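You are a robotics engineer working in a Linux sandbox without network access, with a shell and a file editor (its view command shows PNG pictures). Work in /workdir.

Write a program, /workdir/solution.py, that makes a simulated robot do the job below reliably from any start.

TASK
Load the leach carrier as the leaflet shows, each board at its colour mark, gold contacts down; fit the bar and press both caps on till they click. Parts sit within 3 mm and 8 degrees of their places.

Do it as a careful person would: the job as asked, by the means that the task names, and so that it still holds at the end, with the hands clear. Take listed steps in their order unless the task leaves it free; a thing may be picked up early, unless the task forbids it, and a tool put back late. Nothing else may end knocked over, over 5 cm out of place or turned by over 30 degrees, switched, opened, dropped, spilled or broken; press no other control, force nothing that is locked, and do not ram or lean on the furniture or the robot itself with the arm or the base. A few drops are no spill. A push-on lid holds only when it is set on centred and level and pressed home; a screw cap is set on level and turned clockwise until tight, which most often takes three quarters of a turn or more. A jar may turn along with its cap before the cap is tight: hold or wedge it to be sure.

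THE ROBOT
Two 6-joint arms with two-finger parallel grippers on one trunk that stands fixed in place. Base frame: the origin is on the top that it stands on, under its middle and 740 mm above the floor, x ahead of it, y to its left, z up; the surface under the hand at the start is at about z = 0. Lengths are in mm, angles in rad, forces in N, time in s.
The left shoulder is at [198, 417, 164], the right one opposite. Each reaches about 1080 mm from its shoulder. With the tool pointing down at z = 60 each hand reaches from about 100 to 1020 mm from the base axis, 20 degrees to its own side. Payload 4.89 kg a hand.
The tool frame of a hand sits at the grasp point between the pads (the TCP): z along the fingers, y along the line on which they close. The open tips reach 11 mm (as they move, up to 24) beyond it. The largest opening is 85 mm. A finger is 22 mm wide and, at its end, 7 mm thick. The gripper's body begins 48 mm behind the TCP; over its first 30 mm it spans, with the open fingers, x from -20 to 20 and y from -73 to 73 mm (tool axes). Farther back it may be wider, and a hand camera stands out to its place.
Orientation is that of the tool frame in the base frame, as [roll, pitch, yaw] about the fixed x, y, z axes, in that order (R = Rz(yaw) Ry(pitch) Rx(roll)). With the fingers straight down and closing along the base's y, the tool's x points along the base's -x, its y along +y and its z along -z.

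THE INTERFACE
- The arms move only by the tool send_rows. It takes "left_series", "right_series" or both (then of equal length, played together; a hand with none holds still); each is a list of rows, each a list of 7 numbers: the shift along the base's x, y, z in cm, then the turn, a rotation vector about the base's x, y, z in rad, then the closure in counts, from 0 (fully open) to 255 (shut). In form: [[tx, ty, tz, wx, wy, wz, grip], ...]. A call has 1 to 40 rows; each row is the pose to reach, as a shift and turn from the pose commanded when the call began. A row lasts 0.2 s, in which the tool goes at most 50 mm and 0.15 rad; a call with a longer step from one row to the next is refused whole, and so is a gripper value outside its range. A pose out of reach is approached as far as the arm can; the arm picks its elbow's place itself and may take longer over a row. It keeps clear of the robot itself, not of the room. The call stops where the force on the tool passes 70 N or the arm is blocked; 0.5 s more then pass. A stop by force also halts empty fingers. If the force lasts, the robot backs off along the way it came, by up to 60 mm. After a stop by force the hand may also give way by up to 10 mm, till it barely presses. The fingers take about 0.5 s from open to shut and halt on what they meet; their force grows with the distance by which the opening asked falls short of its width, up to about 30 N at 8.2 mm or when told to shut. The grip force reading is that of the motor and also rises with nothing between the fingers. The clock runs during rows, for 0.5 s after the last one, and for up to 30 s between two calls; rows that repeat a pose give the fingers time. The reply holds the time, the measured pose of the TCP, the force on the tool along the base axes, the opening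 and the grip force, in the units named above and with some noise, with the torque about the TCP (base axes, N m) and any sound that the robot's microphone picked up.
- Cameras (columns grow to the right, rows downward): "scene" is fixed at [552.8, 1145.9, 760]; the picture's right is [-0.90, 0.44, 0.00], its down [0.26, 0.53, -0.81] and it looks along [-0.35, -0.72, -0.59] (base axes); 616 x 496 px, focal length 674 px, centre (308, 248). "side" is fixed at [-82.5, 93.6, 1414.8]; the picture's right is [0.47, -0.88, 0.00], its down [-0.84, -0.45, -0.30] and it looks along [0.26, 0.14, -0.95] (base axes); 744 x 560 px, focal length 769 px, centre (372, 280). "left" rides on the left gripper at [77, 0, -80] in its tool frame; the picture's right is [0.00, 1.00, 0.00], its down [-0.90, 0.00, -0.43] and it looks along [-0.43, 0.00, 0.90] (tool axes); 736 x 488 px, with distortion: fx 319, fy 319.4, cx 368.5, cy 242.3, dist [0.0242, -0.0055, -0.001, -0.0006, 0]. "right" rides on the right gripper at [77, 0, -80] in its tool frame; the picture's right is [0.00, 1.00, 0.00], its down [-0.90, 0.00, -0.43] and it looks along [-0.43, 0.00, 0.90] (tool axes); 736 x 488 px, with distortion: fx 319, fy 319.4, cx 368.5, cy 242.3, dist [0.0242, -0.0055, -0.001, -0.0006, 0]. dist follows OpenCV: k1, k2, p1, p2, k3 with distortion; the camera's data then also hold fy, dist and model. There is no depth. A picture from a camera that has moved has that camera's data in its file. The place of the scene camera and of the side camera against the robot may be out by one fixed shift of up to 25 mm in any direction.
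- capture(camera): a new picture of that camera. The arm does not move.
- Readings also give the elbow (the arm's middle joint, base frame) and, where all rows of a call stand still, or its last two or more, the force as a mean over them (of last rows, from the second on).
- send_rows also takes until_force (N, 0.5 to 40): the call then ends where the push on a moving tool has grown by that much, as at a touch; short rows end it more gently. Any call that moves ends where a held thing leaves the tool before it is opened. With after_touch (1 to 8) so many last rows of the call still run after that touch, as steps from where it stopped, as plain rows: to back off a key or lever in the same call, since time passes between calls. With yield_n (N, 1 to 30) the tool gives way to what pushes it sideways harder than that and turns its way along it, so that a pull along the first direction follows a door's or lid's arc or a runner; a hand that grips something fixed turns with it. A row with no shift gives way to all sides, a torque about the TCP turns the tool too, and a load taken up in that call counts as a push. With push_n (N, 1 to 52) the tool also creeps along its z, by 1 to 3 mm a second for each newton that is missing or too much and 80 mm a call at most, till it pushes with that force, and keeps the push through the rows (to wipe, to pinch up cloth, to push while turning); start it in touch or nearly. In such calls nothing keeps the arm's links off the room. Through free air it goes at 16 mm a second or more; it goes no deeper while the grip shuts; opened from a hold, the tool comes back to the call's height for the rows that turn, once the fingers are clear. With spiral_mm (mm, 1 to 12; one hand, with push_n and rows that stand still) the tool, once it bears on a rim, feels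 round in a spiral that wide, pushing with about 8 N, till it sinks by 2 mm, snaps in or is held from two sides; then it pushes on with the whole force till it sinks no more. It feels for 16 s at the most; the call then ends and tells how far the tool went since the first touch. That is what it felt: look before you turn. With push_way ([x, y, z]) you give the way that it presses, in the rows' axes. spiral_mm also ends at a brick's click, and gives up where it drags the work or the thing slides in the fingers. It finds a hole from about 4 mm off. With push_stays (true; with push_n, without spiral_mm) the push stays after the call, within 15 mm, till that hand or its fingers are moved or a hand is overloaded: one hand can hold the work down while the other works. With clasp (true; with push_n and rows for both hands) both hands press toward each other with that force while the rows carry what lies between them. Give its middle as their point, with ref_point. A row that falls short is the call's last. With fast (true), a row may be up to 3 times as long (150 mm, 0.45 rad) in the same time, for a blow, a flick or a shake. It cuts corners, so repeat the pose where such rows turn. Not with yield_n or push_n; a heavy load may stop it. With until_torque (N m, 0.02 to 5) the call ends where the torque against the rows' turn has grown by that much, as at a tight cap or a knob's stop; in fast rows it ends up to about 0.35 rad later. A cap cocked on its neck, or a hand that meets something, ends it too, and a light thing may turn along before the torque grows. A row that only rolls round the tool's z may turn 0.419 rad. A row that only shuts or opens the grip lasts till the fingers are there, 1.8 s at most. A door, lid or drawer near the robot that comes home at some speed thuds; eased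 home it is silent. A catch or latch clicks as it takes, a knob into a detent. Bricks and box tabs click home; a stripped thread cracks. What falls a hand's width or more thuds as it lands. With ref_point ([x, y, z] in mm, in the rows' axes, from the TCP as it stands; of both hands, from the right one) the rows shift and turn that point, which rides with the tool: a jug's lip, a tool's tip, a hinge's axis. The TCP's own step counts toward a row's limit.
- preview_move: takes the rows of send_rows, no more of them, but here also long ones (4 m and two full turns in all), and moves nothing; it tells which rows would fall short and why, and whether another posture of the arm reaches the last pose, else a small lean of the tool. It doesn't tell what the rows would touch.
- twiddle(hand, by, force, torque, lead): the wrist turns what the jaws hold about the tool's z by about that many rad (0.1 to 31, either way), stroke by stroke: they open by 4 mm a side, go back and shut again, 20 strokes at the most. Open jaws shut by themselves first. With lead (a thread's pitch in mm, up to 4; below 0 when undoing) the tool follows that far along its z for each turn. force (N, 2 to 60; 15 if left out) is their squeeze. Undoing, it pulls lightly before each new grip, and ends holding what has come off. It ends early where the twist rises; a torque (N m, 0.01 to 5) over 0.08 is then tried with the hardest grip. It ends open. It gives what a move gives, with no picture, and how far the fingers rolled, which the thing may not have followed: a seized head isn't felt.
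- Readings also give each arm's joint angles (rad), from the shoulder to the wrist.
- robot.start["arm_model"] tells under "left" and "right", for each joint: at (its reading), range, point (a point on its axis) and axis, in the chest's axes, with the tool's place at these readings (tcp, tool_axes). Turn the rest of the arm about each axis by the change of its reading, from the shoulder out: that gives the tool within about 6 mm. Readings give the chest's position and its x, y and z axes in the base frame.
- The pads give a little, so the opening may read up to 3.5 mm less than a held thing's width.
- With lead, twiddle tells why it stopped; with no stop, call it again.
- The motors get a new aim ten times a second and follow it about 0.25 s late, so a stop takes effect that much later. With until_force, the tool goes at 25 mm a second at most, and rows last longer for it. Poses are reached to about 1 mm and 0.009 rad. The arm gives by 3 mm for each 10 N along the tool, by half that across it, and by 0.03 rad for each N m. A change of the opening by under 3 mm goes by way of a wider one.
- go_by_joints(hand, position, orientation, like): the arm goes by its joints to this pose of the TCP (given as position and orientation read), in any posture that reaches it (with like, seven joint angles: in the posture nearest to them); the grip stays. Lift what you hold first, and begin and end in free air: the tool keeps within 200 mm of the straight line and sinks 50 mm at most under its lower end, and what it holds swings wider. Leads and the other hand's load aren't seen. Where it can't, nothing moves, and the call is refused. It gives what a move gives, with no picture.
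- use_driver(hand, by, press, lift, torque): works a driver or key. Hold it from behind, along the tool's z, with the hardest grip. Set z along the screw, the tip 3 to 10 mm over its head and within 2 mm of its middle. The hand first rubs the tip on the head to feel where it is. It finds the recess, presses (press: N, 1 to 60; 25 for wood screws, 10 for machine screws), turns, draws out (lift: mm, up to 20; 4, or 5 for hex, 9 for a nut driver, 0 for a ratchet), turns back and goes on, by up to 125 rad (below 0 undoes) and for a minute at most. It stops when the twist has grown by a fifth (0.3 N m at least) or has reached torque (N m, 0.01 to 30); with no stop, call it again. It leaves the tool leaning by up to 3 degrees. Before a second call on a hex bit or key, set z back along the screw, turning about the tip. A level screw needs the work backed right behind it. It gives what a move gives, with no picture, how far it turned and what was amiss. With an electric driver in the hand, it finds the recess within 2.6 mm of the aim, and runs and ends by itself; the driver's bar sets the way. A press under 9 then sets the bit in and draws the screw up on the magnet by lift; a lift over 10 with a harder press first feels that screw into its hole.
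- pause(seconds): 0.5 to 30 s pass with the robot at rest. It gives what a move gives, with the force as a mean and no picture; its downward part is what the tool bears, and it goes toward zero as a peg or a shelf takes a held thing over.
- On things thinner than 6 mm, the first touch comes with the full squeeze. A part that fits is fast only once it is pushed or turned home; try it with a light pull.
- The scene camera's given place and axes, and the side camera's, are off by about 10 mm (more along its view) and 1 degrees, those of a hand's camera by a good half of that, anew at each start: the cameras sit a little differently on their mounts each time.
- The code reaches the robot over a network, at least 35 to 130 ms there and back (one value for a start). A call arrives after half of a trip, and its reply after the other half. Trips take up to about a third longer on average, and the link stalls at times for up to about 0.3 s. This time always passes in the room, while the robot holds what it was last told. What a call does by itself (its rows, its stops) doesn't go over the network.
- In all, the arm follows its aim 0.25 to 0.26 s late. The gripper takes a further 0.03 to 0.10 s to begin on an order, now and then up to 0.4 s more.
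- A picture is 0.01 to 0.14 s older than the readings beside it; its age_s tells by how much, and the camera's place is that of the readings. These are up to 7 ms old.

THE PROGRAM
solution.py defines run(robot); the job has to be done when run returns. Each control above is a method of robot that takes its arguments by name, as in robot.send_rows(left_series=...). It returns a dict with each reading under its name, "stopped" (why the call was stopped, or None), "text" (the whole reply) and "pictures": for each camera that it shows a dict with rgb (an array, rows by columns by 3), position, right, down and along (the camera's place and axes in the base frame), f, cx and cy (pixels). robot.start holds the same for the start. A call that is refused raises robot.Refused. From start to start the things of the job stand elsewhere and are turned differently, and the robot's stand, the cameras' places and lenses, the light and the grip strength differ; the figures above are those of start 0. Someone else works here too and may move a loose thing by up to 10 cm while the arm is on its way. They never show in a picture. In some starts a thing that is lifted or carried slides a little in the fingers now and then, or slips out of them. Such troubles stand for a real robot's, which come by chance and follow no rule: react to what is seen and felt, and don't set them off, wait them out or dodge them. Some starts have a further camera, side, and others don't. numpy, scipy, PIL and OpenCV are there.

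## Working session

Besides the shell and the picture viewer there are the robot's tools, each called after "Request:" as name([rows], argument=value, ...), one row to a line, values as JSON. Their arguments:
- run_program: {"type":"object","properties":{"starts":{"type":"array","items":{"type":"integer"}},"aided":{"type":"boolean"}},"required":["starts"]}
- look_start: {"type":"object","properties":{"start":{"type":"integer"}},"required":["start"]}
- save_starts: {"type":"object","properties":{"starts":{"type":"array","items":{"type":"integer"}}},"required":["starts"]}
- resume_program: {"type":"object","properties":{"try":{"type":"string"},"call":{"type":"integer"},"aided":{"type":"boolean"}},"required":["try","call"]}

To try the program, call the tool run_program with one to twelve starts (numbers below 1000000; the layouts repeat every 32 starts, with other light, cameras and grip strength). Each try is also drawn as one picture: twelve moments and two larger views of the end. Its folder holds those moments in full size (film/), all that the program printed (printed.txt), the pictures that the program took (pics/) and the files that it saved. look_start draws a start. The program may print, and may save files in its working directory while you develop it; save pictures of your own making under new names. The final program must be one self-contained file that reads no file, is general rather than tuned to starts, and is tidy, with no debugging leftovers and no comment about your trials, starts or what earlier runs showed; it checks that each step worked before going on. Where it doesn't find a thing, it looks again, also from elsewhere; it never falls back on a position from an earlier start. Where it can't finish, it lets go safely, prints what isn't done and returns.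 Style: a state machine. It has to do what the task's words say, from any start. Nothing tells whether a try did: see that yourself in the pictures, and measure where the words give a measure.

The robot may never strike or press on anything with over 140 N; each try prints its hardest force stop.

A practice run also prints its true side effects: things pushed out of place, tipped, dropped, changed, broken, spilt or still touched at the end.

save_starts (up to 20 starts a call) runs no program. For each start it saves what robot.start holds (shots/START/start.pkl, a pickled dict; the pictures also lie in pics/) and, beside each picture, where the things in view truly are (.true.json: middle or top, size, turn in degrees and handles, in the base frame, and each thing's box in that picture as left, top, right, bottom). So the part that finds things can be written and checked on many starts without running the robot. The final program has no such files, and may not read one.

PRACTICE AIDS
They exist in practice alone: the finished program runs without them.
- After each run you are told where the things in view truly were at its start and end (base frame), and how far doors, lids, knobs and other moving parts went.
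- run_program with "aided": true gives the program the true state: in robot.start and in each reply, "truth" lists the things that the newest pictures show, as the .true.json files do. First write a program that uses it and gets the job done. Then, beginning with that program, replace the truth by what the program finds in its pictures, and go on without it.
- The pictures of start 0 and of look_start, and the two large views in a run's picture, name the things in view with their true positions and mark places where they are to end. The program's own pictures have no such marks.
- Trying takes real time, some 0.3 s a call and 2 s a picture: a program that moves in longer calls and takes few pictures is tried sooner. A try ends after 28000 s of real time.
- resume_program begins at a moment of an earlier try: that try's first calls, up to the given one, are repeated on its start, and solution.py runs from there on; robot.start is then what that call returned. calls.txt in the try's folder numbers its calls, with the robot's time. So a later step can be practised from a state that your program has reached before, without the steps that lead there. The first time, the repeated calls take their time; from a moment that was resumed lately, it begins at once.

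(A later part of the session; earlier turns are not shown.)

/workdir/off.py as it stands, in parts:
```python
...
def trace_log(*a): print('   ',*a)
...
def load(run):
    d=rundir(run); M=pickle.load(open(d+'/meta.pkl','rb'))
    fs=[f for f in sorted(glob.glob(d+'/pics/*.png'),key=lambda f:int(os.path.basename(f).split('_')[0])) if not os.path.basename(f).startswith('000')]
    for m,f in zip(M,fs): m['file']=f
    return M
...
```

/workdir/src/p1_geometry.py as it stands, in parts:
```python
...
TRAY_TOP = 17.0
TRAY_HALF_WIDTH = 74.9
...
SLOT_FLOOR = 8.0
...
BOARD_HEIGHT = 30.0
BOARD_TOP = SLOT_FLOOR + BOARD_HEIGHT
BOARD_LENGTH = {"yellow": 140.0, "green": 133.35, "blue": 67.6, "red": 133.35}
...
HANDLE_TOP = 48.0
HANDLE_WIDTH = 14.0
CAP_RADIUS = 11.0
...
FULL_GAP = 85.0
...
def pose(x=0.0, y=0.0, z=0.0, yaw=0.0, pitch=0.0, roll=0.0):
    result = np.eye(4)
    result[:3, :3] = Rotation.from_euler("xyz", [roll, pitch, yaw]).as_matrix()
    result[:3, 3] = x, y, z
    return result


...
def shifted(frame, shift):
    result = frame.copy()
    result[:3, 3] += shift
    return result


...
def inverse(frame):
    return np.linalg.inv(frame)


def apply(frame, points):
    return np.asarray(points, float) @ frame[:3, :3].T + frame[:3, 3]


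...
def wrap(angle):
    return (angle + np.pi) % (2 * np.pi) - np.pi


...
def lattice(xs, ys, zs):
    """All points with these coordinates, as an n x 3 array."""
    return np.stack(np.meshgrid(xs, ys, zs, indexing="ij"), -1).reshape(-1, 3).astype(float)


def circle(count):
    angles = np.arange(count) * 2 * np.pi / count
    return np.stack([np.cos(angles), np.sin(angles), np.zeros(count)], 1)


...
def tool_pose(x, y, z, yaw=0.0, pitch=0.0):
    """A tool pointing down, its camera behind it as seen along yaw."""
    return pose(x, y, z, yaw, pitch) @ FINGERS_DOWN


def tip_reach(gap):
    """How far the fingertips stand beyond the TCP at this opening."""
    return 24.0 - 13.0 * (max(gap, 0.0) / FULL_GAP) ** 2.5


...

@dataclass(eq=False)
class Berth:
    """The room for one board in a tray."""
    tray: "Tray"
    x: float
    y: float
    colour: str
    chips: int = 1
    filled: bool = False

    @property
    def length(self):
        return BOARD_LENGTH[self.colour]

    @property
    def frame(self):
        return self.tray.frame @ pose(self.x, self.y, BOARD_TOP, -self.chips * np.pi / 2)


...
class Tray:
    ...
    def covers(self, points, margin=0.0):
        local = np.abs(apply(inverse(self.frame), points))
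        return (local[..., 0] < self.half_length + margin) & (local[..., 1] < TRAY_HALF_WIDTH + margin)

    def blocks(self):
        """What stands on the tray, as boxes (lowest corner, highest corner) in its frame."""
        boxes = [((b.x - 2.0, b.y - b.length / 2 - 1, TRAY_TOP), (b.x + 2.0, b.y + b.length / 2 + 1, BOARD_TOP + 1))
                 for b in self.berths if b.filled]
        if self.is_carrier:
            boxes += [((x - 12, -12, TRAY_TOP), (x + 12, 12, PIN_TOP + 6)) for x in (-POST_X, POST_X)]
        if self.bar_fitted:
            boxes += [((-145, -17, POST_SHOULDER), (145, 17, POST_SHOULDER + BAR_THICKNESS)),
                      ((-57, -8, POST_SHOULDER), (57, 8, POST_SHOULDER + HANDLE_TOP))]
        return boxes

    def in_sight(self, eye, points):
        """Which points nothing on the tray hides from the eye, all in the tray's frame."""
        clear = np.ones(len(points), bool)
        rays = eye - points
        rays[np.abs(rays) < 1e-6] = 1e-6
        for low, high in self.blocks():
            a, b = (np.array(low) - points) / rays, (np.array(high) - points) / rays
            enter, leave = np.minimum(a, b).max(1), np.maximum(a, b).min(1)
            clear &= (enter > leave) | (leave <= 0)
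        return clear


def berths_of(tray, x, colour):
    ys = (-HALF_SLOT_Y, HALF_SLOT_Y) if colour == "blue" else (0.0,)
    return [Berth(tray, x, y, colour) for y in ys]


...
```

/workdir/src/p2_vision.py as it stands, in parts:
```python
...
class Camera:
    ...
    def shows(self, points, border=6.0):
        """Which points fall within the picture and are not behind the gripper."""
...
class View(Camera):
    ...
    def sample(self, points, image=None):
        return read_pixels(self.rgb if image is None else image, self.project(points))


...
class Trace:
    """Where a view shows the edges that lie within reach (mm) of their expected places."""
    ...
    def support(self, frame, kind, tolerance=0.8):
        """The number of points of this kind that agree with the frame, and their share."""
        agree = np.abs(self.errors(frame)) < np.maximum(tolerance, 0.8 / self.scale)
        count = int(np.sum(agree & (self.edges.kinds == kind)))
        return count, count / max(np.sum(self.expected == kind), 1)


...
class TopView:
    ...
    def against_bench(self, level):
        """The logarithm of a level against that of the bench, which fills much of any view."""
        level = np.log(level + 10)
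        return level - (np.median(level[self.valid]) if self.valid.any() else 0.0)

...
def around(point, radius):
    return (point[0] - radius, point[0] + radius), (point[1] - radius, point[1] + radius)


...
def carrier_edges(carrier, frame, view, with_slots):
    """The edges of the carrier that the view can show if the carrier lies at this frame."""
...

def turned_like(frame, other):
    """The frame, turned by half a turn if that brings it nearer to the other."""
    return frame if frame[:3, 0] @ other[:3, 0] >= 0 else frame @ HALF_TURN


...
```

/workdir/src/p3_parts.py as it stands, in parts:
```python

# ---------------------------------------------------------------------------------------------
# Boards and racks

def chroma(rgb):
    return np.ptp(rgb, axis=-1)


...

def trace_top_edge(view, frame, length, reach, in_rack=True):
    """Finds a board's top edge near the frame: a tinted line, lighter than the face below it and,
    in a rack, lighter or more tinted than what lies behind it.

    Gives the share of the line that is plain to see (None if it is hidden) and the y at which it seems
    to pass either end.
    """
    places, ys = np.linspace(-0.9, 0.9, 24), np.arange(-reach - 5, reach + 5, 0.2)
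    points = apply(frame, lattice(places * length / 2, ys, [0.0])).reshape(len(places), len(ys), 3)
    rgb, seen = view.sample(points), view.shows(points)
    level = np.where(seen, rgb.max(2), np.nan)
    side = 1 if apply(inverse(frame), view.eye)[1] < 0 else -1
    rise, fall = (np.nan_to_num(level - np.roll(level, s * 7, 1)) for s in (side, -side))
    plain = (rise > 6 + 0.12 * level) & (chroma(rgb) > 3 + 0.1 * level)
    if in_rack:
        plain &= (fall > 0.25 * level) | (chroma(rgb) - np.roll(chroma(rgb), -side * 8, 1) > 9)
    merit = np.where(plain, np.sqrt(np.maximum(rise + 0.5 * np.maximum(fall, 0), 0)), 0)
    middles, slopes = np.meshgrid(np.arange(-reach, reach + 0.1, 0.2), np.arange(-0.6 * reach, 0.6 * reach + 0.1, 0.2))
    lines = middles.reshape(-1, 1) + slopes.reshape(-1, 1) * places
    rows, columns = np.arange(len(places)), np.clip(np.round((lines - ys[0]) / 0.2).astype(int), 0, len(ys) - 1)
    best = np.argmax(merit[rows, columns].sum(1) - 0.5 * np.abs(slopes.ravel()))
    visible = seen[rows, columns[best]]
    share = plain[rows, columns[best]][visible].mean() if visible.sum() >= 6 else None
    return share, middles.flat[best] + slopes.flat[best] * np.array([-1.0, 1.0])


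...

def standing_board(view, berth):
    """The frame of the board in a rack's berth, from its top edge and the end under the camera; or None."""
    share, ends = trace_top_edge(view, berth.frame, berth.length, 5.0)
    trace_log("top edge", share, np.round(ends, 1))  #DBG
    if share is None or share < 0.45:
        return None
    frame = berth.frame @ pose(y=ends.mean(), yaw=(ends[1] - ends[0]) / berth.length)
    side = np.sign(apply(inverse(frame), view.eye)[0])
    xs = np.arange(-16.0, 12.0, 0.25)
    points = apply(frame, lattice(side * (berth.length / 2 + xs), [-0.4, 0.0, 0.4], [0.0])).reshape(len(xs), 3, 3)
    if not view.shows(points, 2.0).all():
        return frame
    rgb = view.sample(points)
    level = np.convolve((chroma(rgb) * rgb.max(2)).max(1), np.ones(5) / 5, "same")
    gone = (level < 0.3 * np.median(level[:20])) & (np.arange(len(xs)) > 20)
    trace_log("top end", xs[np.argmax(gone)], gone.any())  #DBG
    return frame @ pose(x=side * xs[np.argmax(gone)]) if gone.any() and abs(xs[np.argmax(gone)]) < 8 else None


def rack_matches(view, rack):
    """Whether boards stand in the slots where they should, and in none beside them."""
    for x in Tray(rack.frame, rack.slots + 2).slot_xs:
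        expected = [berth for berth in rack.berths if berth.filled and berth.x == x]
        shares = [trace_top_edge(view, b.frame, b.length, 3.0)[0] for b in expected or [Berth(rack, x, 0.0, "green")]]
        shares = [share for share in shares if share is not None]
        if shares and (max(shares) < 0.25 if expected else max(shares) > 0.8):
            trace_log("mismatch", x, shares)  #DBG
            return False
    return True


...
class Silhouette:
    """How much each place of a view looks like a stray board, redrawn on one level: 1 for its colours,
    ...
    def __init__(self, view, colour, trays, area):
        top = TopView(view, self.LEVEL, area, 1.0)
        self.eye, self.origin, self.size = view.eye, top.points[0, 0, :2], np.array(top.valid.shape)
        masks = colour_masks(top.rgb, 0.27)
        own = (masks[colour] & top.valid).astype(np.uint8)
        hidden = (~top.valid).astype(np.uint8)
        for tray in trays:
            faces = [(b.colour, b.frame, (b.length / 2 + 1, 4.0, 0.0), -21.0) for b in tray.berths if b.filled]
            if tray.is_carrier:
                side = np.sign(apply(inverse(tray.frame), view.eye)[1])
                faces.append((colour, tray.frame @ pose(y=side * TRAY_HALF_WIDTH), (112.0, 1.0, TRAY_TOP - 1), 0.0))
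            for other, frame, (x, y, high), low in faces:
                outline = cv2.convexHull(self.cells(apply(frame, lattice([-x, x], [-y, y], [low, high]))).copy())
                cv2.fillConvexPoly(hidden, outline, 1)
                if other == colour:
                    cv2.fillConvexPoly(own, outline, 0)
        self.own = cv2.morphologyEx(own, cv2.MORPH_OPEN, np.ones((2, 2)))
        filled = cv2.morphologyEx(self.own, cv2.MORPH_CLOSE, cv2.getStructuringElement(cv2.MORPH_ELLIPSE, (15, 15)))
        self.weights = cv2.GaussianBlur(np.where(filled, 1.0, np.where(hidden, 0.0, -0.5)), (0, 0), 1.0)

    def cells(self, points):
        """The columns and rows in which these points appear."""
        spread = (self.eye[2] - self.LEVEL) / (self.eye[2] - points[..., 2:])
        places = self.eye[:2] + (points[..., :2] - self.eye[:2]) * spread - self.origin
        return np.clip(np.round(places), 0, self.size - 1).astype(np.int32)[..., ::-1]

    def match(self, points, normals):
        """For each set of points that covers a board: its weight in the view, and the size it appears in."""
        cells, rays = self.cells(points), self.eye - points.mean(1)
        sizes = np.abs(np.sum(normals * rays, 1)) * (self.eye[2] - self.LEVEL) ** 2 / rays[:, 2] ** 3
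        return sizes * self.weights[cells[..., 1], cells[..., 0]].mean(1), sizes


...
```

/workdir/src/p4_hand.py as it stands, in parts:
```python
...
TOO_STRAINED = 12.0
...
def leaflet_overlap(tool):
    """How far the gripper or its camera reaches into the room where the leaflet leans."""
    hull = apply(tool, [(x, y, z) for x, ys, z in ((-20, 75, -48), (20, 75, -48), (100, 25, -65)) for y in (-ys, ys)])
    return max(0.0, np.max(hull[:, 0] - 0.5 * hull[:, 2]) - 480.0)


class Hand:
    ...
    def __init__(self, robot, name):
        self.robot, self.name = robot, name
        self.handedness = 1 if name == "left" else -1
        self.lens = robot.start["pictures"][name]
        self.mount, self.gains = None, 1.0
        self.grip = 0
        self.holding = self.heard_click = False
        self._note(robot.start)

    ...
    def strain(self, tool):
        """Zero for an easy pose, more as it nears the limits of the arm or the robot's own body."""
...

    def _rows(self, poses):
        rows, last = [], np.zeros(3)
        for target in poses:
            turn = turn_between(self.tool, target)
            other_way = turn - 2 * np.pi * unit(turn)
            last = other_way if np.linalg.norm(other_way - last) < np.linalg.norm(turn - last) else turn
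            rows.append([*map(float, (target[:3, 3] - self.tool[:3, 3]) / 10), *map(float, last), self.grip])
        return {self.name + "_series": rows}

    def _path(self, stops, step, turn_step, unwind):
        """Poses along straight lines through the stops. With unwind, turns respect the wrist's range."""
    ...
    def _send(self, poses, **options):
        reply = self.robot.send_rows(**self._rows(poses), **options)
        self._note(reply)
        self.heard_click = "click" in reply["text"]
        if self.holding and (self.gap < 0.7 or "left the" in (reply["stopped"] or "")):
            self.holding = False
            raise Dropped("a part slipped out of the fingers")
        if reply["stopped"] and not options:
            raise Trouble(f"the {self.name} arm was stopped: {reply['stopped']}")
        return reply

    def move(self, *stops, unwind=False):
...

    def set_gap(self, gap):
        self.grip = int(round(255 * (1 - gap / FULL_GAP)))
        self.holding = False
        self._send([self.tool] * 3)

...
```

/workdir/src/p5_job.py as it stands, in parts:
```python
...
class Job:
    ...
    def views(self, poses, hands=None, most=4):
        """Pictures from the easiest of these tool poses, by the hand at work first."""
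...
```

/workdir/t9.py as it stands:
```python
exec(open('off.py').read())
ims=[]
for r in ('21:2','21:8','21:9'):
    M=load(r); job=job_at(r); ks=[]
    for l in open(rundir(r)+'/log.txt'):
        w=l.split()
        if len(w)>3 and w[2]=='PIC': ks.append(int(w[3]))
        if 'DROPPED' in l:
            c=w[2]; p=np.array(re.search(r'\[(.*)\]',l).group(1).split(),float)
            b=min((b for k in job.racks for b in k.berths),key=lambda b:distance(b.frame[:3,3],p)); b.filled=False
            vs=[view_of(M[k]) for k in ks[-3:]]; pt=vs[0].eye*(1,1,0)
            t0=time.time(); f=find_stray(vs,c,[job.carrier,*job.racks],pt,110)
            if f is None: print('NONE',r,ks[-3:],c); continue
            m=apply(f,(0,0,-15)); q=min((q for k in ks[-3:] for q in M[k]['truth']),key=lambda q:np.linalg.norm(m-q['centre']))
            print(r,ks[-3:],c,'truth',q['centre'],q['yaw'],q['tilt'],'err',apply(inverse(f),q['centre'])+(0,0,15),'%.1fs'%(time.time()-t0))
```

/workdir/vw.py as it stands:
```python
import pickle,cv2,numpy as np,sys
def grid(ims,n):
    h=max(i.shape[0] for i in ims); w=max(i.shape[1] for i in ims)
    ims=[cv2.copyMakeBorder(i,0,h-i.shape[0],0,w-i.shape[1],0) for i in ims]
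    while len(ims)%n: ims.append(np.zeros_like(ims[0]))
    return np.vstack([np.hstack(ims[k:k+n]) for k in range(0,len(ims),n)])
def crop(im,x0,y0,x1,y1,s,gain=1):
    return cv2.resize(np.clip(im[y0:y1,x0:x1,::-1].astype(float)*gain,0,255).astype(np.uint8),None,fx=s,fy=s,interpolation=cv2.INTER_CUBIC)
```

View /workdir/v/a.png

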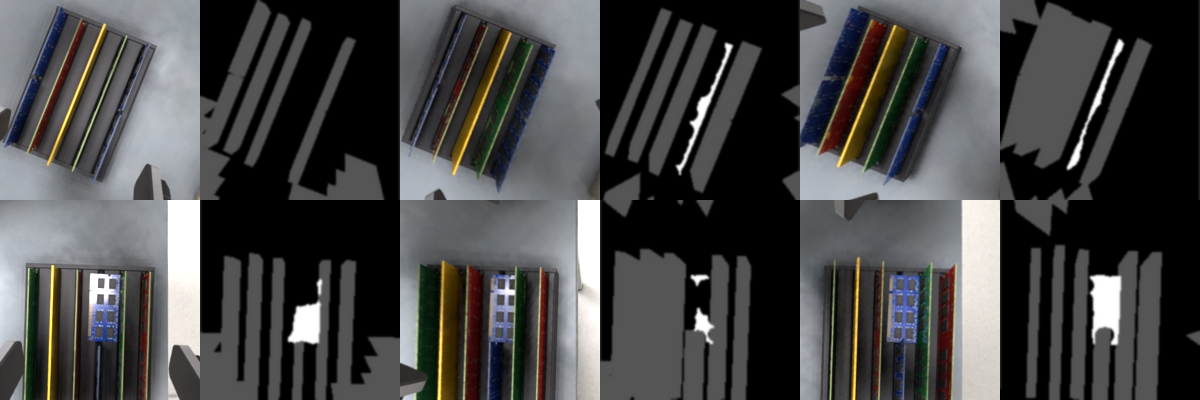

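```bash
cd /workdir && python3 - <<'E'
s=open('src/p3_parts.py').read()
a=s.index('        self.weights = cv2.GaussianBlur(np.where(filled'); b=s.index('    def cells(self')
s=s[:a]+'''        doubt = np.where(top.against_bench(top.rgb.min(2)) > 0.1, -0.2, -0.5)
        self.weights = cv2.GaussianBlur(np.where(filled, 1.0, np.where(hidden, 0.0, doubt)), (0, 0), 1.0)

'''+s[b:]
a=s.index('    def match(self, points'); b=s.index('# ---------------------------------------------------------------------------------------------\n# The bar and')
s=s[:a]+'''    def match(self, points, normals, open_to_view):
        """For each set of points that covers a board: its weight in the view, and the size it appears in."""
        cells, rays = self.cells(points), self.eye - points.mean(1)
        sizes = np.abs(np.sum(normals * rays, 1)) * (self.eye[2] - self.LEVEL) ** 2 / rays[:, 2] ** 3
        return sizes * (self.weights[cells[..., 1], cells[..., 0]] * open_to_view).mean(1), sizes * open_to_view.mean(1)


def ground_level(points, trays):
    return TRAY_TOP * np.any([tray.covers(points) for tray in trays], 0)


def find_stray(views, colour, trays, point, radius):
    """The frame of a board that stands, leans or lies within radius of the point, taking its higher
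    long edge for its top; or None. Random poses are weeded out and varied until one fits all views."""
    length, random = BOARD_LENGTH[colour], np.random.default_rng(0)
    height = BOARD_HEIGHT - (0.0 if colour == "yellow" else CONTACTS_HEIGHT)
    silhouettes = [Silhouette(view, colour, trays, around(point, radius + 90)) for view in views]

    def judge(poses, density):
        axes = Rotation.from_euler("xyz", poses[:, 3:]).as_matrix()
        xs, zs = ((np.arange(n) + 0.5) / n - 0.5 for n in (round(density * length / height), density))
        points = poses[:, None, :3] + lattice(length * xs, [0.0], height * zs) @ axes.transpose(0, 2, 1)
        clearance = points[..., 2] - ground_level(points, trays)
        weight, size = np.sum([s.match(points, axes[:, :, 1], clearance > 0) for s in silhouettes], 0)
        return weight - 0.02 * np.clip(clearance.min(1) - 2 - 5 * np.abs(axes[:, 2, 2]), 0, 8), size

    seeds = []
    for silhouette in silhouettes:
        places, eye = np.argwhere(silhouette.own) + silhouette.origin, silhouette.eye
        places = places[np.linalg.norm(places - point[:2], axis=1) < radius]
        if len(places) > 100:
            places, zs = random.choice(places, 8000), random.uniform(1.0, 42.0, (8000, 1))
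            places = eye[:2] + (places - eye[:2]) * (eye[2] - zs) / (eye[2] - Silhouette.LEVEL)
            seeds.append(np.c_[places, zs, random.uniform(-1, 1, (8000, 3)) * (np.pi / 2, 0.0, np.pi / 2)])
    if not seeds:
        return None
    poses = np.concatenate(seeds)
    for spread, density, kept in zip(np.geomspace(1.0, 0.04, 24), [3] * 8 + [6] * 10 + [12] * 6, np.geomspace(200, 20, 24)):
        poses = poses[np.argsort(-judge(poses, density)[0])[:int(kept)]]
        changes = random.normal(size=(8 * len(poses), 6)) * (4.0, 4.0, 4.0, 0.25, 0.04, 0.07)
        poses = np.r_[poses, np.repeat(poses, 8, 0) + spread * changes]
    weight, size = judge(poses, 12)
    best = np.argmax(weight)
    x, y, z, roll, pitch, yaw = poses[best]
    trace_log("stray", np.round(poses[best, :3], 1), np.round(np.degrees(poses[best, 3:]), 1), round(weight[best], 2), round(size[best], 2))  #DBG
    if weight[best] < max(0.25 * size[best], 0.15):
        return None
    roll = wrap(2 * roll) / 2
    return pose(x, y, z, yaw, pitch, roll) @ pose(z=(height if abs(roll) < 1.2 else BOARD_HEIGHT) / 2)


'''+s[b:]
open('src/p3_parts.py','w').write(s)
s=open('src/p1_geometry.py').read()
s=s.replace('BOARD_TOP = SLOT_FLOOR','CONTACTS_HEIGHT = 4.0\nBOARD_TOP = SLOT_FLOOR')
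open('src/p1_geometry.py','w').write(s)
E
OMP_NUM_THREADS=1 OPENBLAS_NUM_THREADS=1 python3 t9.py
```

```text
    stray [423.4 -97.3  20.4] [82.4 -0.3 13.4] 2.49 3.01
21:2 [15, 16, 17] green truth [423.0, -96.0, 18.0] 14.0 90 err [-0.082 -2.191 -1.636] 2.5s
    stray [ 409.4 -191.6    3.5] [-91.5   2.2  13. ] 2.34 2.57
21:2 [19, 20, 21] blue truth [407.0, -190.0, 1.0] 14.0 90 err [-1.857 -2.498 -2.18 ] 0.9s
    stray [317.4 432.8  31.4] [-1.8  0.7  4. ] 1.01 1.13
21:2 [23, 24, 25] red truth [317.0, 432.0, 32.0] 4.0 0 err [-0.501 -0.817  2.524] 1.7s
    stray [316.1 390.7  33.2] [-38.9  -1.1   2.6] 3.05 3.33
21:2 [27, 28, 29] red truth [316.0, 389.0, 31.0] 3.0 30 err [-0.216  0.034 -0.78 ] 2.4s
    stray [439.4 120.2   3.1] [ 91.7  -0.7 -74.7] 2.4 2.55
21:2 [31, 32, 33] red truth [441.0, 120.0, 1.0] -74.0 90 err [0.603 2.167 1.449] 1.7s
    stray [235.2 -84.4  24.4] [ -0.7  -0.  -22.2] 0.19 0.69
21:8 [16, 17, 18] green truth [234.0, -86.0, 23.0] -22.0 0 err [-0.559 -1.884  0.577] 1.6s
    stray [226.2 310.7   3.6] [ 96.4   1.  -11.2] 2.15 2.56
21:8 [20, 21, 22] green truth [224.0, 312.0, 1.0] -11.0 90 err [-2.392  2.73   0.493] 3.1s
    stray [279.5 382.1  26.4] [ 65.    0.8 -12.3] 2.11 2.62
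21:8 [24, 25, 26] blue truth [279.0, 383.0, 24.0] -12.0 52 err [-0.619 -1.868  0.232] 1.0s
    stray [400.  150.8  35.8] [-0.6  1.8  9.5] 0.64 1.1
21:8 [28, 29, 30] blue truth [397.0, 151.0, 32.0] -170.0 0 err [-2.777  0.767 -1.882] 1.0s
    stray [230.9 -19.1  29.6] [ 1.6 -3.3  1.3] 0.72 0.92
21:9 [15, 16, 17] blue truth [230.0, -23.0, 23.0] 1.0 0 err [-1.419 -4.033 -4.376] 1.0s
    stray [267.5 -82.3  20.9] [82.8  0.8  0.9] 2.52 3.09
21:9 [19, 20, 21] red truth [267.0, -82.0, 18.0] 1.0 90 err [-0.426 -2.887 -0.655] 4.1s
    stray [273.6 431.7  20.6] [-84.6   3.8  -2.9] 1.32 3.03
21:9 [25, 26, 27] blue truth [272.0, 428.0, 18.0] -3.0 90 err [-1.252  2.275 -3.979] 1.0s
    stray [422.1 148.3  18.6] [-88.3  -0.9 -46.2] 2.78 2.97
21:9 [29, 30, 31] blue truth [420.0, 146.0, 18.0] -46.0 90 err [ 0.185  0.489 -3.163] 1.0s
    stray [269.3 146.   31.9] [ -0.1   0.6 -48.8] 0.85 0.96
21:9 [33, 34, 35] red truth [268.0, 145.0, 32.0] -49.0 0 err [-0.157 -1.637  2.105] 2.1s
```

```bash
cd /workdir && for s in 3 4 6 7; do echo == $s; grep -E "PLAN|top edge|top end|mismatch|lines|PIC .*pick_board" runs/019_start$s/log.txt | awk '/PLAN/{if(b ~ /lines/) print b; b=""; b=$1" "$3" "$4" "$5$6$7; next} /PIC/{b=b" pic"$4; next} {$1=""; b=b" |"$0}' | cut -c1-220 | head -8; done
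```

```text
== 3
 | lines 2.02 [ 333.5 -107.5] -88.5 | lines 1.82 [299.7 376.1] -90.0
369.4 right blue [368.-63.]-> pic29 | top edge 1.0 [-2.2 -2.2] | top end -16.0 False | lines 1.93 [ 333.5 -105.5] -88.5
382.0 right blue [368.-61.]-> pic31 | top edge 1.0 [-0.4 -0.4] | top end -16.0 False | lines 2.01 [ 333.5 -105.5] -88.5
448.8 right blue [371.-149.] pic37 | top edge 1.0 [0.8 1.2] | top end -16.0 False | lines 1.87 [ 334.5 -104.5] -88.5
== 4
 | lines 1.91 [ 340.3 -117.9] -88.5 | lines 1.93 [379.5 381.1] 85.0
250.8 left green [340.-96.]-> pic22 | top edge 1.0 [-1.6 -0.8] | top end 8.0 True | lines 1.98 [ 345.3 -115.9] -88.5
452.1 left blue [380.-71.]-> pic30 | top edge 1.0 [1.6 1.6] | top end 0.25 True | mismatch -22.0 [1.0] | lines 1.86 [ 343.3 -117.9] -88.5
469.4 left blue [378.-73.]-> pic32 | top edge 1.0 [ 0.2 -0.6] | top end 5.0 True | mismatch -22.0 [1.0] | lines 1.85 [ 345.3 -116.9] -88.5
488.2 left blue [380.-72.]-> pic34 | top edge 1.0 [0.8 0.8] | top end 0.0 True | mismatch -22.0 [1.0] | lines 1.82 [ 342.3 -117.9] -88.5
507.1 left blue [377.-73.]-> pic36 | top edge 1.0 [-0.2 -0.2] | top end 6.0 True | mismatch -22.0 [1.0] | lines 1.81 [ 345.3 -116.9] -88.5
526.1 left blue [380.-72.]-> pic38 | top edge 1.0 [0.6 1. ] | top end 0.5 True | mismatch -22.0 [1.0] | lines 1.83 [ 342.3 -117.9] -88.5
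544.9 left blue [377.-73.]-> pic40 | top edge 1.0 [-0.2 -0.2] | top end 6.0 True | mismatch -22.0 [1.0] | lines 1.78 [ 345.3 -116.9] -88.5
== 6
 | lines 1.93 [ 307. -145.] -79.0 | lines 1.88 [268.9 386.4] 77.5
102.5 left yellow [264.365.]-> pic14 | top edge None [-0.6 -0.6] | lines 1.99 [272.3 397.1] 77.5
598.2 left red [270.386.]-> pic40 | top edge None [-1.2 -2. ] | lines 2.05 [276.3 397.1] 77.5
621.6 left red [274.386.]-> pic42 | top edge None [-0.4 -0.4] | lines 1.98 [276.3 397.1] 77.5
640.8 left red [274.386.]-> pic44 | top edge None [0. 0.] | lines 2.12 [276.3 397.1] 77.5
660.3 left red [274.386.]-> pic46 | top edge None [-0.2 -0.2] | lines 2.1 [276.3 397.1] 77.5
== 7
 | lines 1.81 [ 362.1 -145.8] -70.0 | lines 1.72 [362.3 395.3] -86.0
331.5 left blue [381.-92.]-> pic28 | top edge 1.0 [-1.8 -1.8] | top end -16.0 False | lines 1.83 [ 362.1 -143.8] -70.0
339.6 left blue [381.-90.]-> pic30 | top edge 1.0 [0. 0.] | top end -16.0 False | lines 1.81 [ 362.1 -143.8] -70.0
348.1 left blue [381.-90.]-> pic32 | top edge 1.0 [-0.4 0. ] | top end -16.0 False | lines 1.78 [ 364.1 -142.8] -70.0
```

```bash
cd /workdir && cat > t11.py <<'E'
exec(open('off.py').read())
ims=[]
for r,k in (('19:3',29),('19:3',37),('19:7',30),('19:6',14),('19:6',42),('19:4',22)):
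    M=load(r); im=cv2.imread(M[k]['file'])[0:400,368-160:368+160]
    ims.append(np.clip(im*1.4,0,255).astype(np.uint8)); print(r,k,M[k]['hand'],M[k]['mount'],M[k]['gap'])
cv2.imwrite('v/a.png',grid(ims,3))
E
python3 t11.py
```

```text
19:3 29 right [-0.013 -0.001  0.007  6.76   4.189 -6.987] 6.1
19:3 37 right [-0.013 -0.001  0.007  6.76   4.189 -6.987] 6.0
19:7 30 left [ 0.017  0.006 -0.01   3.768 -0.363 -1.703] 5.6
19:6 14 left [-0.006  0.003 -0.006  3.45   2.299 -4.591] 7.2
19:6 42 left [-0.006  0.003 -0.006  3.45   2.299 -4.591] 6.9
19:4 22 left [-0.002 -0.008  0.004  1.581 -0.516 -9.517] 6.1
```

View /workdir/v/a.png

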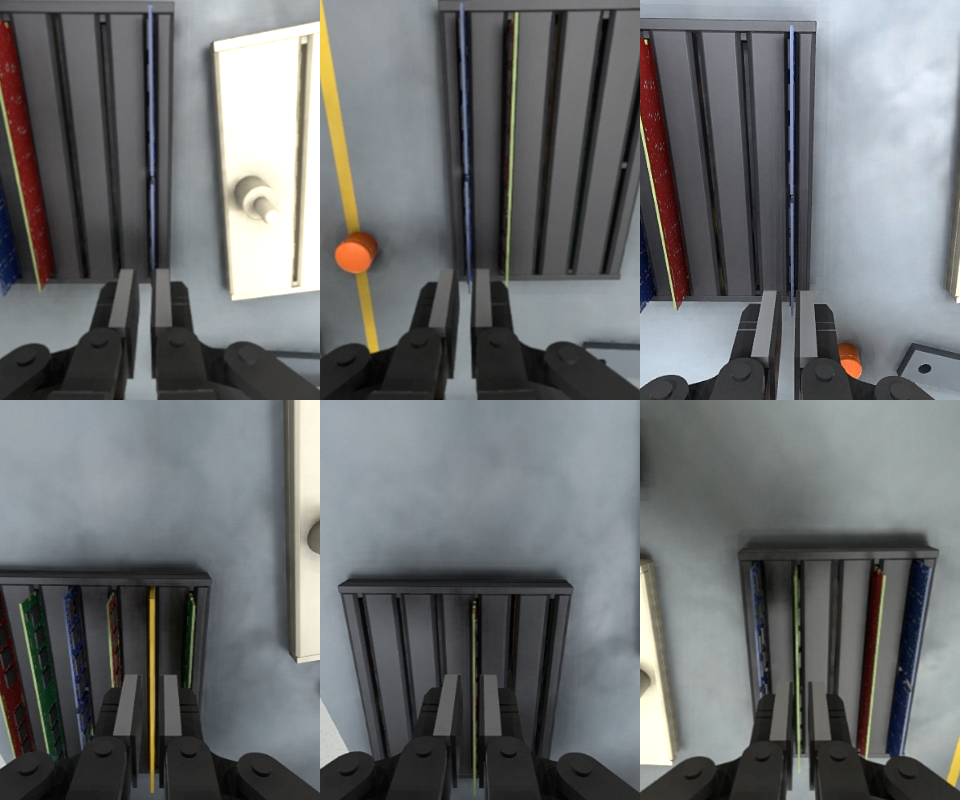

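```bash
cd /workdir && cp -r src src_old19 && python3 - <<'E'
# ---- geometry
s=open('src/p1_geometry.py').read()
s=s.replace('''@dataclass(eq=False)
class Tray:''','''@dataclass(eq=False)
class Stray:
    """A board that is in no berth, at the frame where it was last known to be."""
    colour: str
    frame: np.ndarray

    @property
    def length(self):
        return BOARD_LENGTH[self.colour]

    @property
    def centre(self):
        return apply(self.frame, (0.0, 0.0, -BOARD_HEIGHT / 2))


@dataclass(eq=False)
class Tray:''')
s=s.replace('''    def blocks(self):
        """What stands on the tray, as boxes (lowest corner, highest corner) in its frame."""
        boxes = [((b.x - 2.0, b.y - b.length / 2 - 1, TRAY_TOP), (b.x + 2.0, b.y + b.length / 2 + 1, BOARD_TOP + 1))
                 for b in self.berths if b.filled]''','''    def blocks(self, lean=0.0):
        """What stands on the tray, as boxes (lowest corner, highest corner) in its frame."""
        boxes = [((b.x - 2 - lean, b.y - b.length / 2 - 1, TRAY_TOP), (b.x + 2 + lean, b.y + b.length / 2 + 1, BOARD_TOP))
                 for b in self.berths if b.filled]''')
s=s.replace("for low, high in self.blocks():\n            a, b","for low, high in self.blocks(lean=2.0):\n            a, b")
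s=s.replace('''def berths_of(''','''def ground_level(points, trays):
    return TRAY_TOP * np.any([tray.covers(points) for tray in trays], 0)


def obstructed(points, trays):
    """Whether any of these points lies in the bench, in a tray or in what stands on one."""
    for tray in trays:
        local = apply(inverse(tray.frame), points)
        if any(np.all((local > low) & (local < high), 1).any() for low, high in tray.blocks()):
            return True
    return bool(np.any(points[:, 2] < ground_level(points, trays)))


def fingers_fit(tool, gap, trays):
    """Whether there is room for both fingers at this opening."""
    points = [lattice(np.linspace(-11, 11, 8), side * (gap / 2 + np.linspace(0, min(7 + 1.2 * up, 10 + 0.45 * up), 9)),
                      [tip_reach(gap) - up]) for side in (-1, 1) for up in (1, 4, 8, 14, 20, 30, 42)]
    return not obstructed(apply(tool, np.concatenate(points)), trays)


def berths_of(''')
s=s.replace('''    @property
    def corners(self):
        return apply(self.frame, lattice([-self.half_length, self.half_length],
                                         [-TRAY_HALF_WIDTH, TRAY_HALF_WIDTH], [TRAY_TOP]))

''','')
open('src/p1_geometry.py','w').write(s)

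# ---- parts
s=open('src/p3_parts.py').read()
s=s.replace('''def ground_level(points, trays):
    return TRAY_TOP * np.any([tray.covers(points) for tray in trays], 0)


''','')
a=s.index('    side = np.sign(apply(inverse(frame), view.eye)[0])\n    xs = np.arange(-16.0'); b=s.index('def rack_matches')
s=s[:a]+'''    side = np.sign(apply(inverse(frame), view.eye)[0])
    xs = np.arange(-18.0, 14.0, 0.25)
    points = apply(frame, lattice(side * (board.length / 2 + xs), [-0.4, 0.0, 0.4], [0.0])).reshape(len(xs), 3, 3)
    rgb = view.sample(points)
    level = np.convolve((chroma(rgb) * rgb.max(2)).max(1), np.ones(5) / 5, "same")
    end = xs[np.argmax((level < 0.3 * np.median(level[:20])) & (xs > xs[20]))]
    trace_log("top end", end)  #DBG
    return frame @ pose(x=side * end) if view.shows(points, 2.0).all() and abs(end) < 12 else frame


'''+s[b:]
s=s.replace('''def standing_board(view, berth):
    """The frame of the board in a rack's berth, from its top edge and the end under the camera; or None."""
    share, ends = trace_top_edge(view, berth.frame, berth.length, 5.0)''','''def standing_board(view, board):
    """The exact frame of a standing board, from its top edge and the end under the camera; or None."""
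    share, ends = trace_top_edge(view, board.frame, board.length, 5.0)''')
s=s.replace("frame = berth.frame @ pose(y=ends.mean(), yaw=(ends[1] - ends[0]) / berth.length)","frame = board.frame @ pose(y=ends.mean(), yaw=(ends[1] - ends[0]) / board.length)")
s=s.replace('''def trace_top_edge(view, frame, length, reach, in_rack=True):
    """Finds a board's top edge near the frame: a tinted line, lighter than the face below it and,
    in a rack, lighter or more tinted than what lies behind it.''','''def trace_top_edge(view, frame, length, reach):
    """Finds a board's top edge near the frame: a tinted line, lighter than the face below it and
    lighter or more tinted than what lies behind it.''')
s=s.replace("    if in_rack:\n        plain &=","    plain &=")
s=s.replace('''# ---------------------------------------------------------------------------------------------
# The bar and the caps''','''def contacts_side(view, depth, reach):
    """The side, along the tool's y, on which a board that is held by its long edges has its gold contacts."""
    gold = []
    for side in (-1, 1):
        ys = side * (BOARD_HEIGHT / 2 - np.linspace(1.0, CONTACTS_HEIGHT - 1.0, 5))
        rgb = view.sample(apply(view.tool, lattice(np.arange(16.0, min(reach - 5, 90.0), 0.5), ys, [depth])))
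        gold.append(np.median((rgb[:, :2].min(1) - rgb[:, 2]) / (np.ptp(rgb, axis=1) + 25)))
    trace_log("gold", np.round(gold, 2))  #DBG
    return 1 if gold[1] > gold[0] else -1


# ---------------------------------------------------------------------------------------------
# The bar and the caps''')
open('src/p3_parts.py','w').write(s)

# ---- vision
s=open('src/p2_vision.py').read()
s=s.replace('''def turned_like(''','''def carrier_in_place(view, carrier):
    """Whether the carrier's long sides are still where they were, as far as the view can tell."""
    trace = Trace(view, carrier.frame, carrier_edges(carrier, carrier.frame, view, False), 3.0)
    trace_log("in place", trace.support(carrier.frame, "rail", 1.5), np.sum(trace.expected == "rail"))  #DBG
    return np.sum(trace.expected == "rail") < 8 or trace.support(carrier.frame, "rail", 1.5)[1] > 0.5


def turned_like(''')
open('src/p2_vision.py','w').write(s)

# ---- hand
s=open('src/p4_hand.py').read()
s=s.replace("self.holding = self.heard_click = False","self.holding = self.heard_snap = False")
s=s.replace('''self.heard_click = "click" in reply["text"]''','''self.heard_snap |= any(line.startswith("heard") and ("snap" in line or "click" in line)
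                               for line in reply["text"].splitlines())''')
a=s.index('    def set_gap(self, gap):')
s=s[:a]+'''    def wipe(self, shift, force):
        """Shifts the tool while it keeps pressing on what it touches."""
        self._send([self.tool] * 3 + self._path([shifted(self.tool, shift)], 3.0, 1.0, False), push_n=force)

    def feel_around(self, radius, force):
        """Feels round for a hole that the held thing should sink into."""
        self._send([self.tool] * 3, push_n=force, spiral_mm=radius)

    def aim_gap(self, gap):
        """Sets the opening that the fingers take during the next move."""
        self.grip = int(round(255 * (1 - gap / FULL_GAP)))
        self.holding = False

    def set_gap(self, gap):
        self.aim_gap(gap)
        self._send([self.tool] * 3)

    def grasp(self, least, most):
        """Shuts the fingers and tells whether what they hold is of the expected thickness."""
        self.set_gap(0.0)
        self.holding = least < self.gap < most
        return self.holding
'''
open('src/p4_hand.py','w').write(s)
E
cat > src/p5_grasps.py <<'E'


# ---------------------------------------------------------------------------------------------
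# Choosing grasps

GRIP_DEPTH = 16.0
PICK_GAP = 6.5
RELEASE_GAP = 5.7
LOOKING_GAP = 30.0
EDGE_GAP = 40.0
HOVER = 60.0
HANDS_APART = 42.0
HANDOVER_SPOTS = ((330.0, 20.0, 135.0), (290.0, 120.0, 135.0), (370.0, -60.0, 135.0))
BAR_GRASP = tool_pose(0.0, 0.0, HANDLE_TOP - 18.0 + tip_reach(HANDLE_WIDTH))
GRIPPER_OUTLINE = np.r_[lattice([-12, 0, 12], [-45, -35, -25, 25, 35, 45], [0]), lattice([60, 80, 100], [-25, 0, 25], [0])]


@dataclass
class Transfer:
    """One board's way to a berth. grasp is the tool's pose as planned in the board's frame, and held
    is the board's pose as measured in the tool's frame."""
    hand: Hand
    source: Berth | Stray
    target: Berth
    grasp: np.ndarray
    gap: float = PICK_GAP
    held: np.ndarray = None


def board_grasps(length, depth=GRIP_DEPTH):
    """Tool poses that pinch a board's faces from its top edge, in its frame, each with a cost."""
    offsets = (0.0, 20.0) if length < 100 else (0.0, 33.0, 48.0, -12.0)
    for yaw, offset, tilt in itertools.product((0.0, np.pi), offsets, (0.0, 0.2, -0.2, 0.35, -0.35)):
        tips = pose(yaw=yaw) @ tool_pose(-offset, 0.0, -depth, 0.0, tilt)
        yield abs(offset) / 50 + 6 * abs(tilt), tips @ pose(z=-tip_reach(0.0))


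def clears_posts(tool, carrier):
    fingers = apply(inverse(carrier.frame) @ tool, [(0, 0, 10), (0, 0, -10)])
    return np.all((np.abs(fingers[:, 0]) < 90) | (np.abs(fingers[:, 1]) > 27))


def rank_transfers(hand, source, targets, grasps):
    """The hand's ways to bring this board to one of these berths, the easiest first, with their costs."""
    ranked = []
    for cost, grasp in grasps:
        effort = hand.effort(source.frame @ grasp)
        for target in targets:
            efforts = effort, hand.effort(target.frame @ grasp)
            if max(efforts) < TOO_STRAINED and clears_posts(target.frame @ grasp, target.tray):
                ranked.append((cost + sum(efforts), Transfer(hand, source, target, grasp)))
    return sorted(ranked, key=lambda entry: entry[0])


def berth_under(stray, trays):
    """The free berth of its own colour in which a stray board stands, or None."""
    for berth in (b for tray in trays for b in tray.berths if not b.filled and b.colour == stray.colour):
        local = inverse(berth.frame) @ stray.frame
        if np.all(np.abs(local[:3, 3]) < (7.0, 4.2, 6.5)) and local[2, 2] > 0.96 and abs(local[1, 0]) < 0.06:
            return berth
    return None


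def prop_of(stray, trays):
    """The berth of the board against whose face a stray board leans, or None."""
    props = []
    for berth in (b for tray in trays for b in tray.berths if b.filled):
        local = inverse(berth.frame) @ stray.frame
        along, across, height = np.abs(local[0, 3]), np.abs(local[1, 3]), local[2, 3]
        if along < 45 and across < 8 and -12.5 < height < 1 and local[2, 2] < 0.87 and abs(local[1, 0]) < 0.15:
            props.append((along, berth))
    return min(props, key=lambda entry: entry[0])[1] if props else None


def lying_frame(stray, trays):
    """The level frame under the middle of a stray board that lies flat, x along the board; or None."""
    x, y, z = stray.centre
    level = BOARD_TOP if z > BOARD_TOP - 4 else float(ground_level(stray.centre, trays))
    if abs(stray.frame[2, 2]) > 0.33 or abs(stray.frame[2, 0]) > 0.1 or z > level + 7:
        return None
    return pose(x, y, level, np.arctan2(stray.frame[1, 0], stray.frame[0, 0]))


def edge_grasps(lying, length, trays):
    """Tool poses that have room to pinch a lying board's long edges near an end, the camera over the rest."""
    offsets = (length / 2 - 10,) if length < 100 else (45.0, length / 2 - 10)
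    tools = [lying @ pose(yaw=yaw) @ tool_pose(offset, 0.0, tip_reach(EDGE_GAP)) for offset in offsets for yaw in (0.0, np.pi)]
    return [tool for tool in tools if fingers_fit(tool, EDGE_GAP, trays)]


def drags(lying, length, trays, clear):
    """Shifts that draw a lying board to where its edges can be pinched, the best first.
    clear tells which share of some points is known to be free of other things."""
    outline = lattice(np.linspace(4 - length / 2, length / 2 - 4, 40), np.linspace(-9, 9, 7), [1.0])
    options = []
    for way, reach in itertools.product(circle(4), (15.0, 25.0, 35.0, 45.0, 60.0, 80.0, 100.0)):
        steps = [lying @ pose(*share * reach * way) for share in np.linspace(0.2, 1, 9)]
        supported = ground_level(steps[-1] @ (*4 * way, 1), trays) == ground_level(lying[:3, 3], trays)
        if supported and not any(obstructed(apply(step, outline), trays) for step in steps):
            for tool in edge_grasps(steps[-1], length, trays):
                room = clear(np.r_[apply(steps[-1], outline[::7]), apply(tool, lattice([-11, 0, 11], [-38, -25, 25, 38], [0]))])
                options.append((reach + 250 * (1 - room), steps[-1][:3, 3] - lying[:3, 3]))
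    return [shift for _, shift in sorted(options, key=lambda entry: entry[0])]


def handover_frames(giver, held):
    """Frames for a board that is held by its edges, tipped so that its top edge faces the other hand."""
    for spot, yaw, turn, roll in itertools.product(HANDOVER_SPOTS, (0.0, np.pi), (0.0, 0.5, -0.5), (1, -1)):
        frame = pose(*spot, yaw + turn, roll=roll * np.pi / 4)
        pointing = (frame @ inverse(held))[:3, 2]
        if pointing[2] < 0 and pointing[1] * giver.handedness < 0:
            yield frame


def cap_grasps(foot, yaw=0.0):
    """Tool poses that hold an upright cap with its foot at this point."""
    return [tool_pose(*foot + (0, 0, 3.0 + tip_reach(2 * CAP_RADIUS)), yaw + k * np.pi / 6) for k in range(12)]
E
sed -i 's/ground_level(steps\[-1\] @ (\*4 \* way, 1), trays)/ground_level(apply(steps[-1], 4 * way), trays)/' src/p5_grasps.py
python3 - <<'E'
s=open('/workdir/src/p4_hand.py').read()
s=s.replace('''    def _rows(self, poses):''','''    def effort(self, tool):
        return self.strain(tool) + leaflet_overlap(tool) / 3

    def _rows(self, poses):''')
open('/workdir/src/p4_hand.py','w').write(s)
E
git -C /workdir status 2>/dev/null | head -1; python3 --version
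```

```text
Python 3.13.15
```

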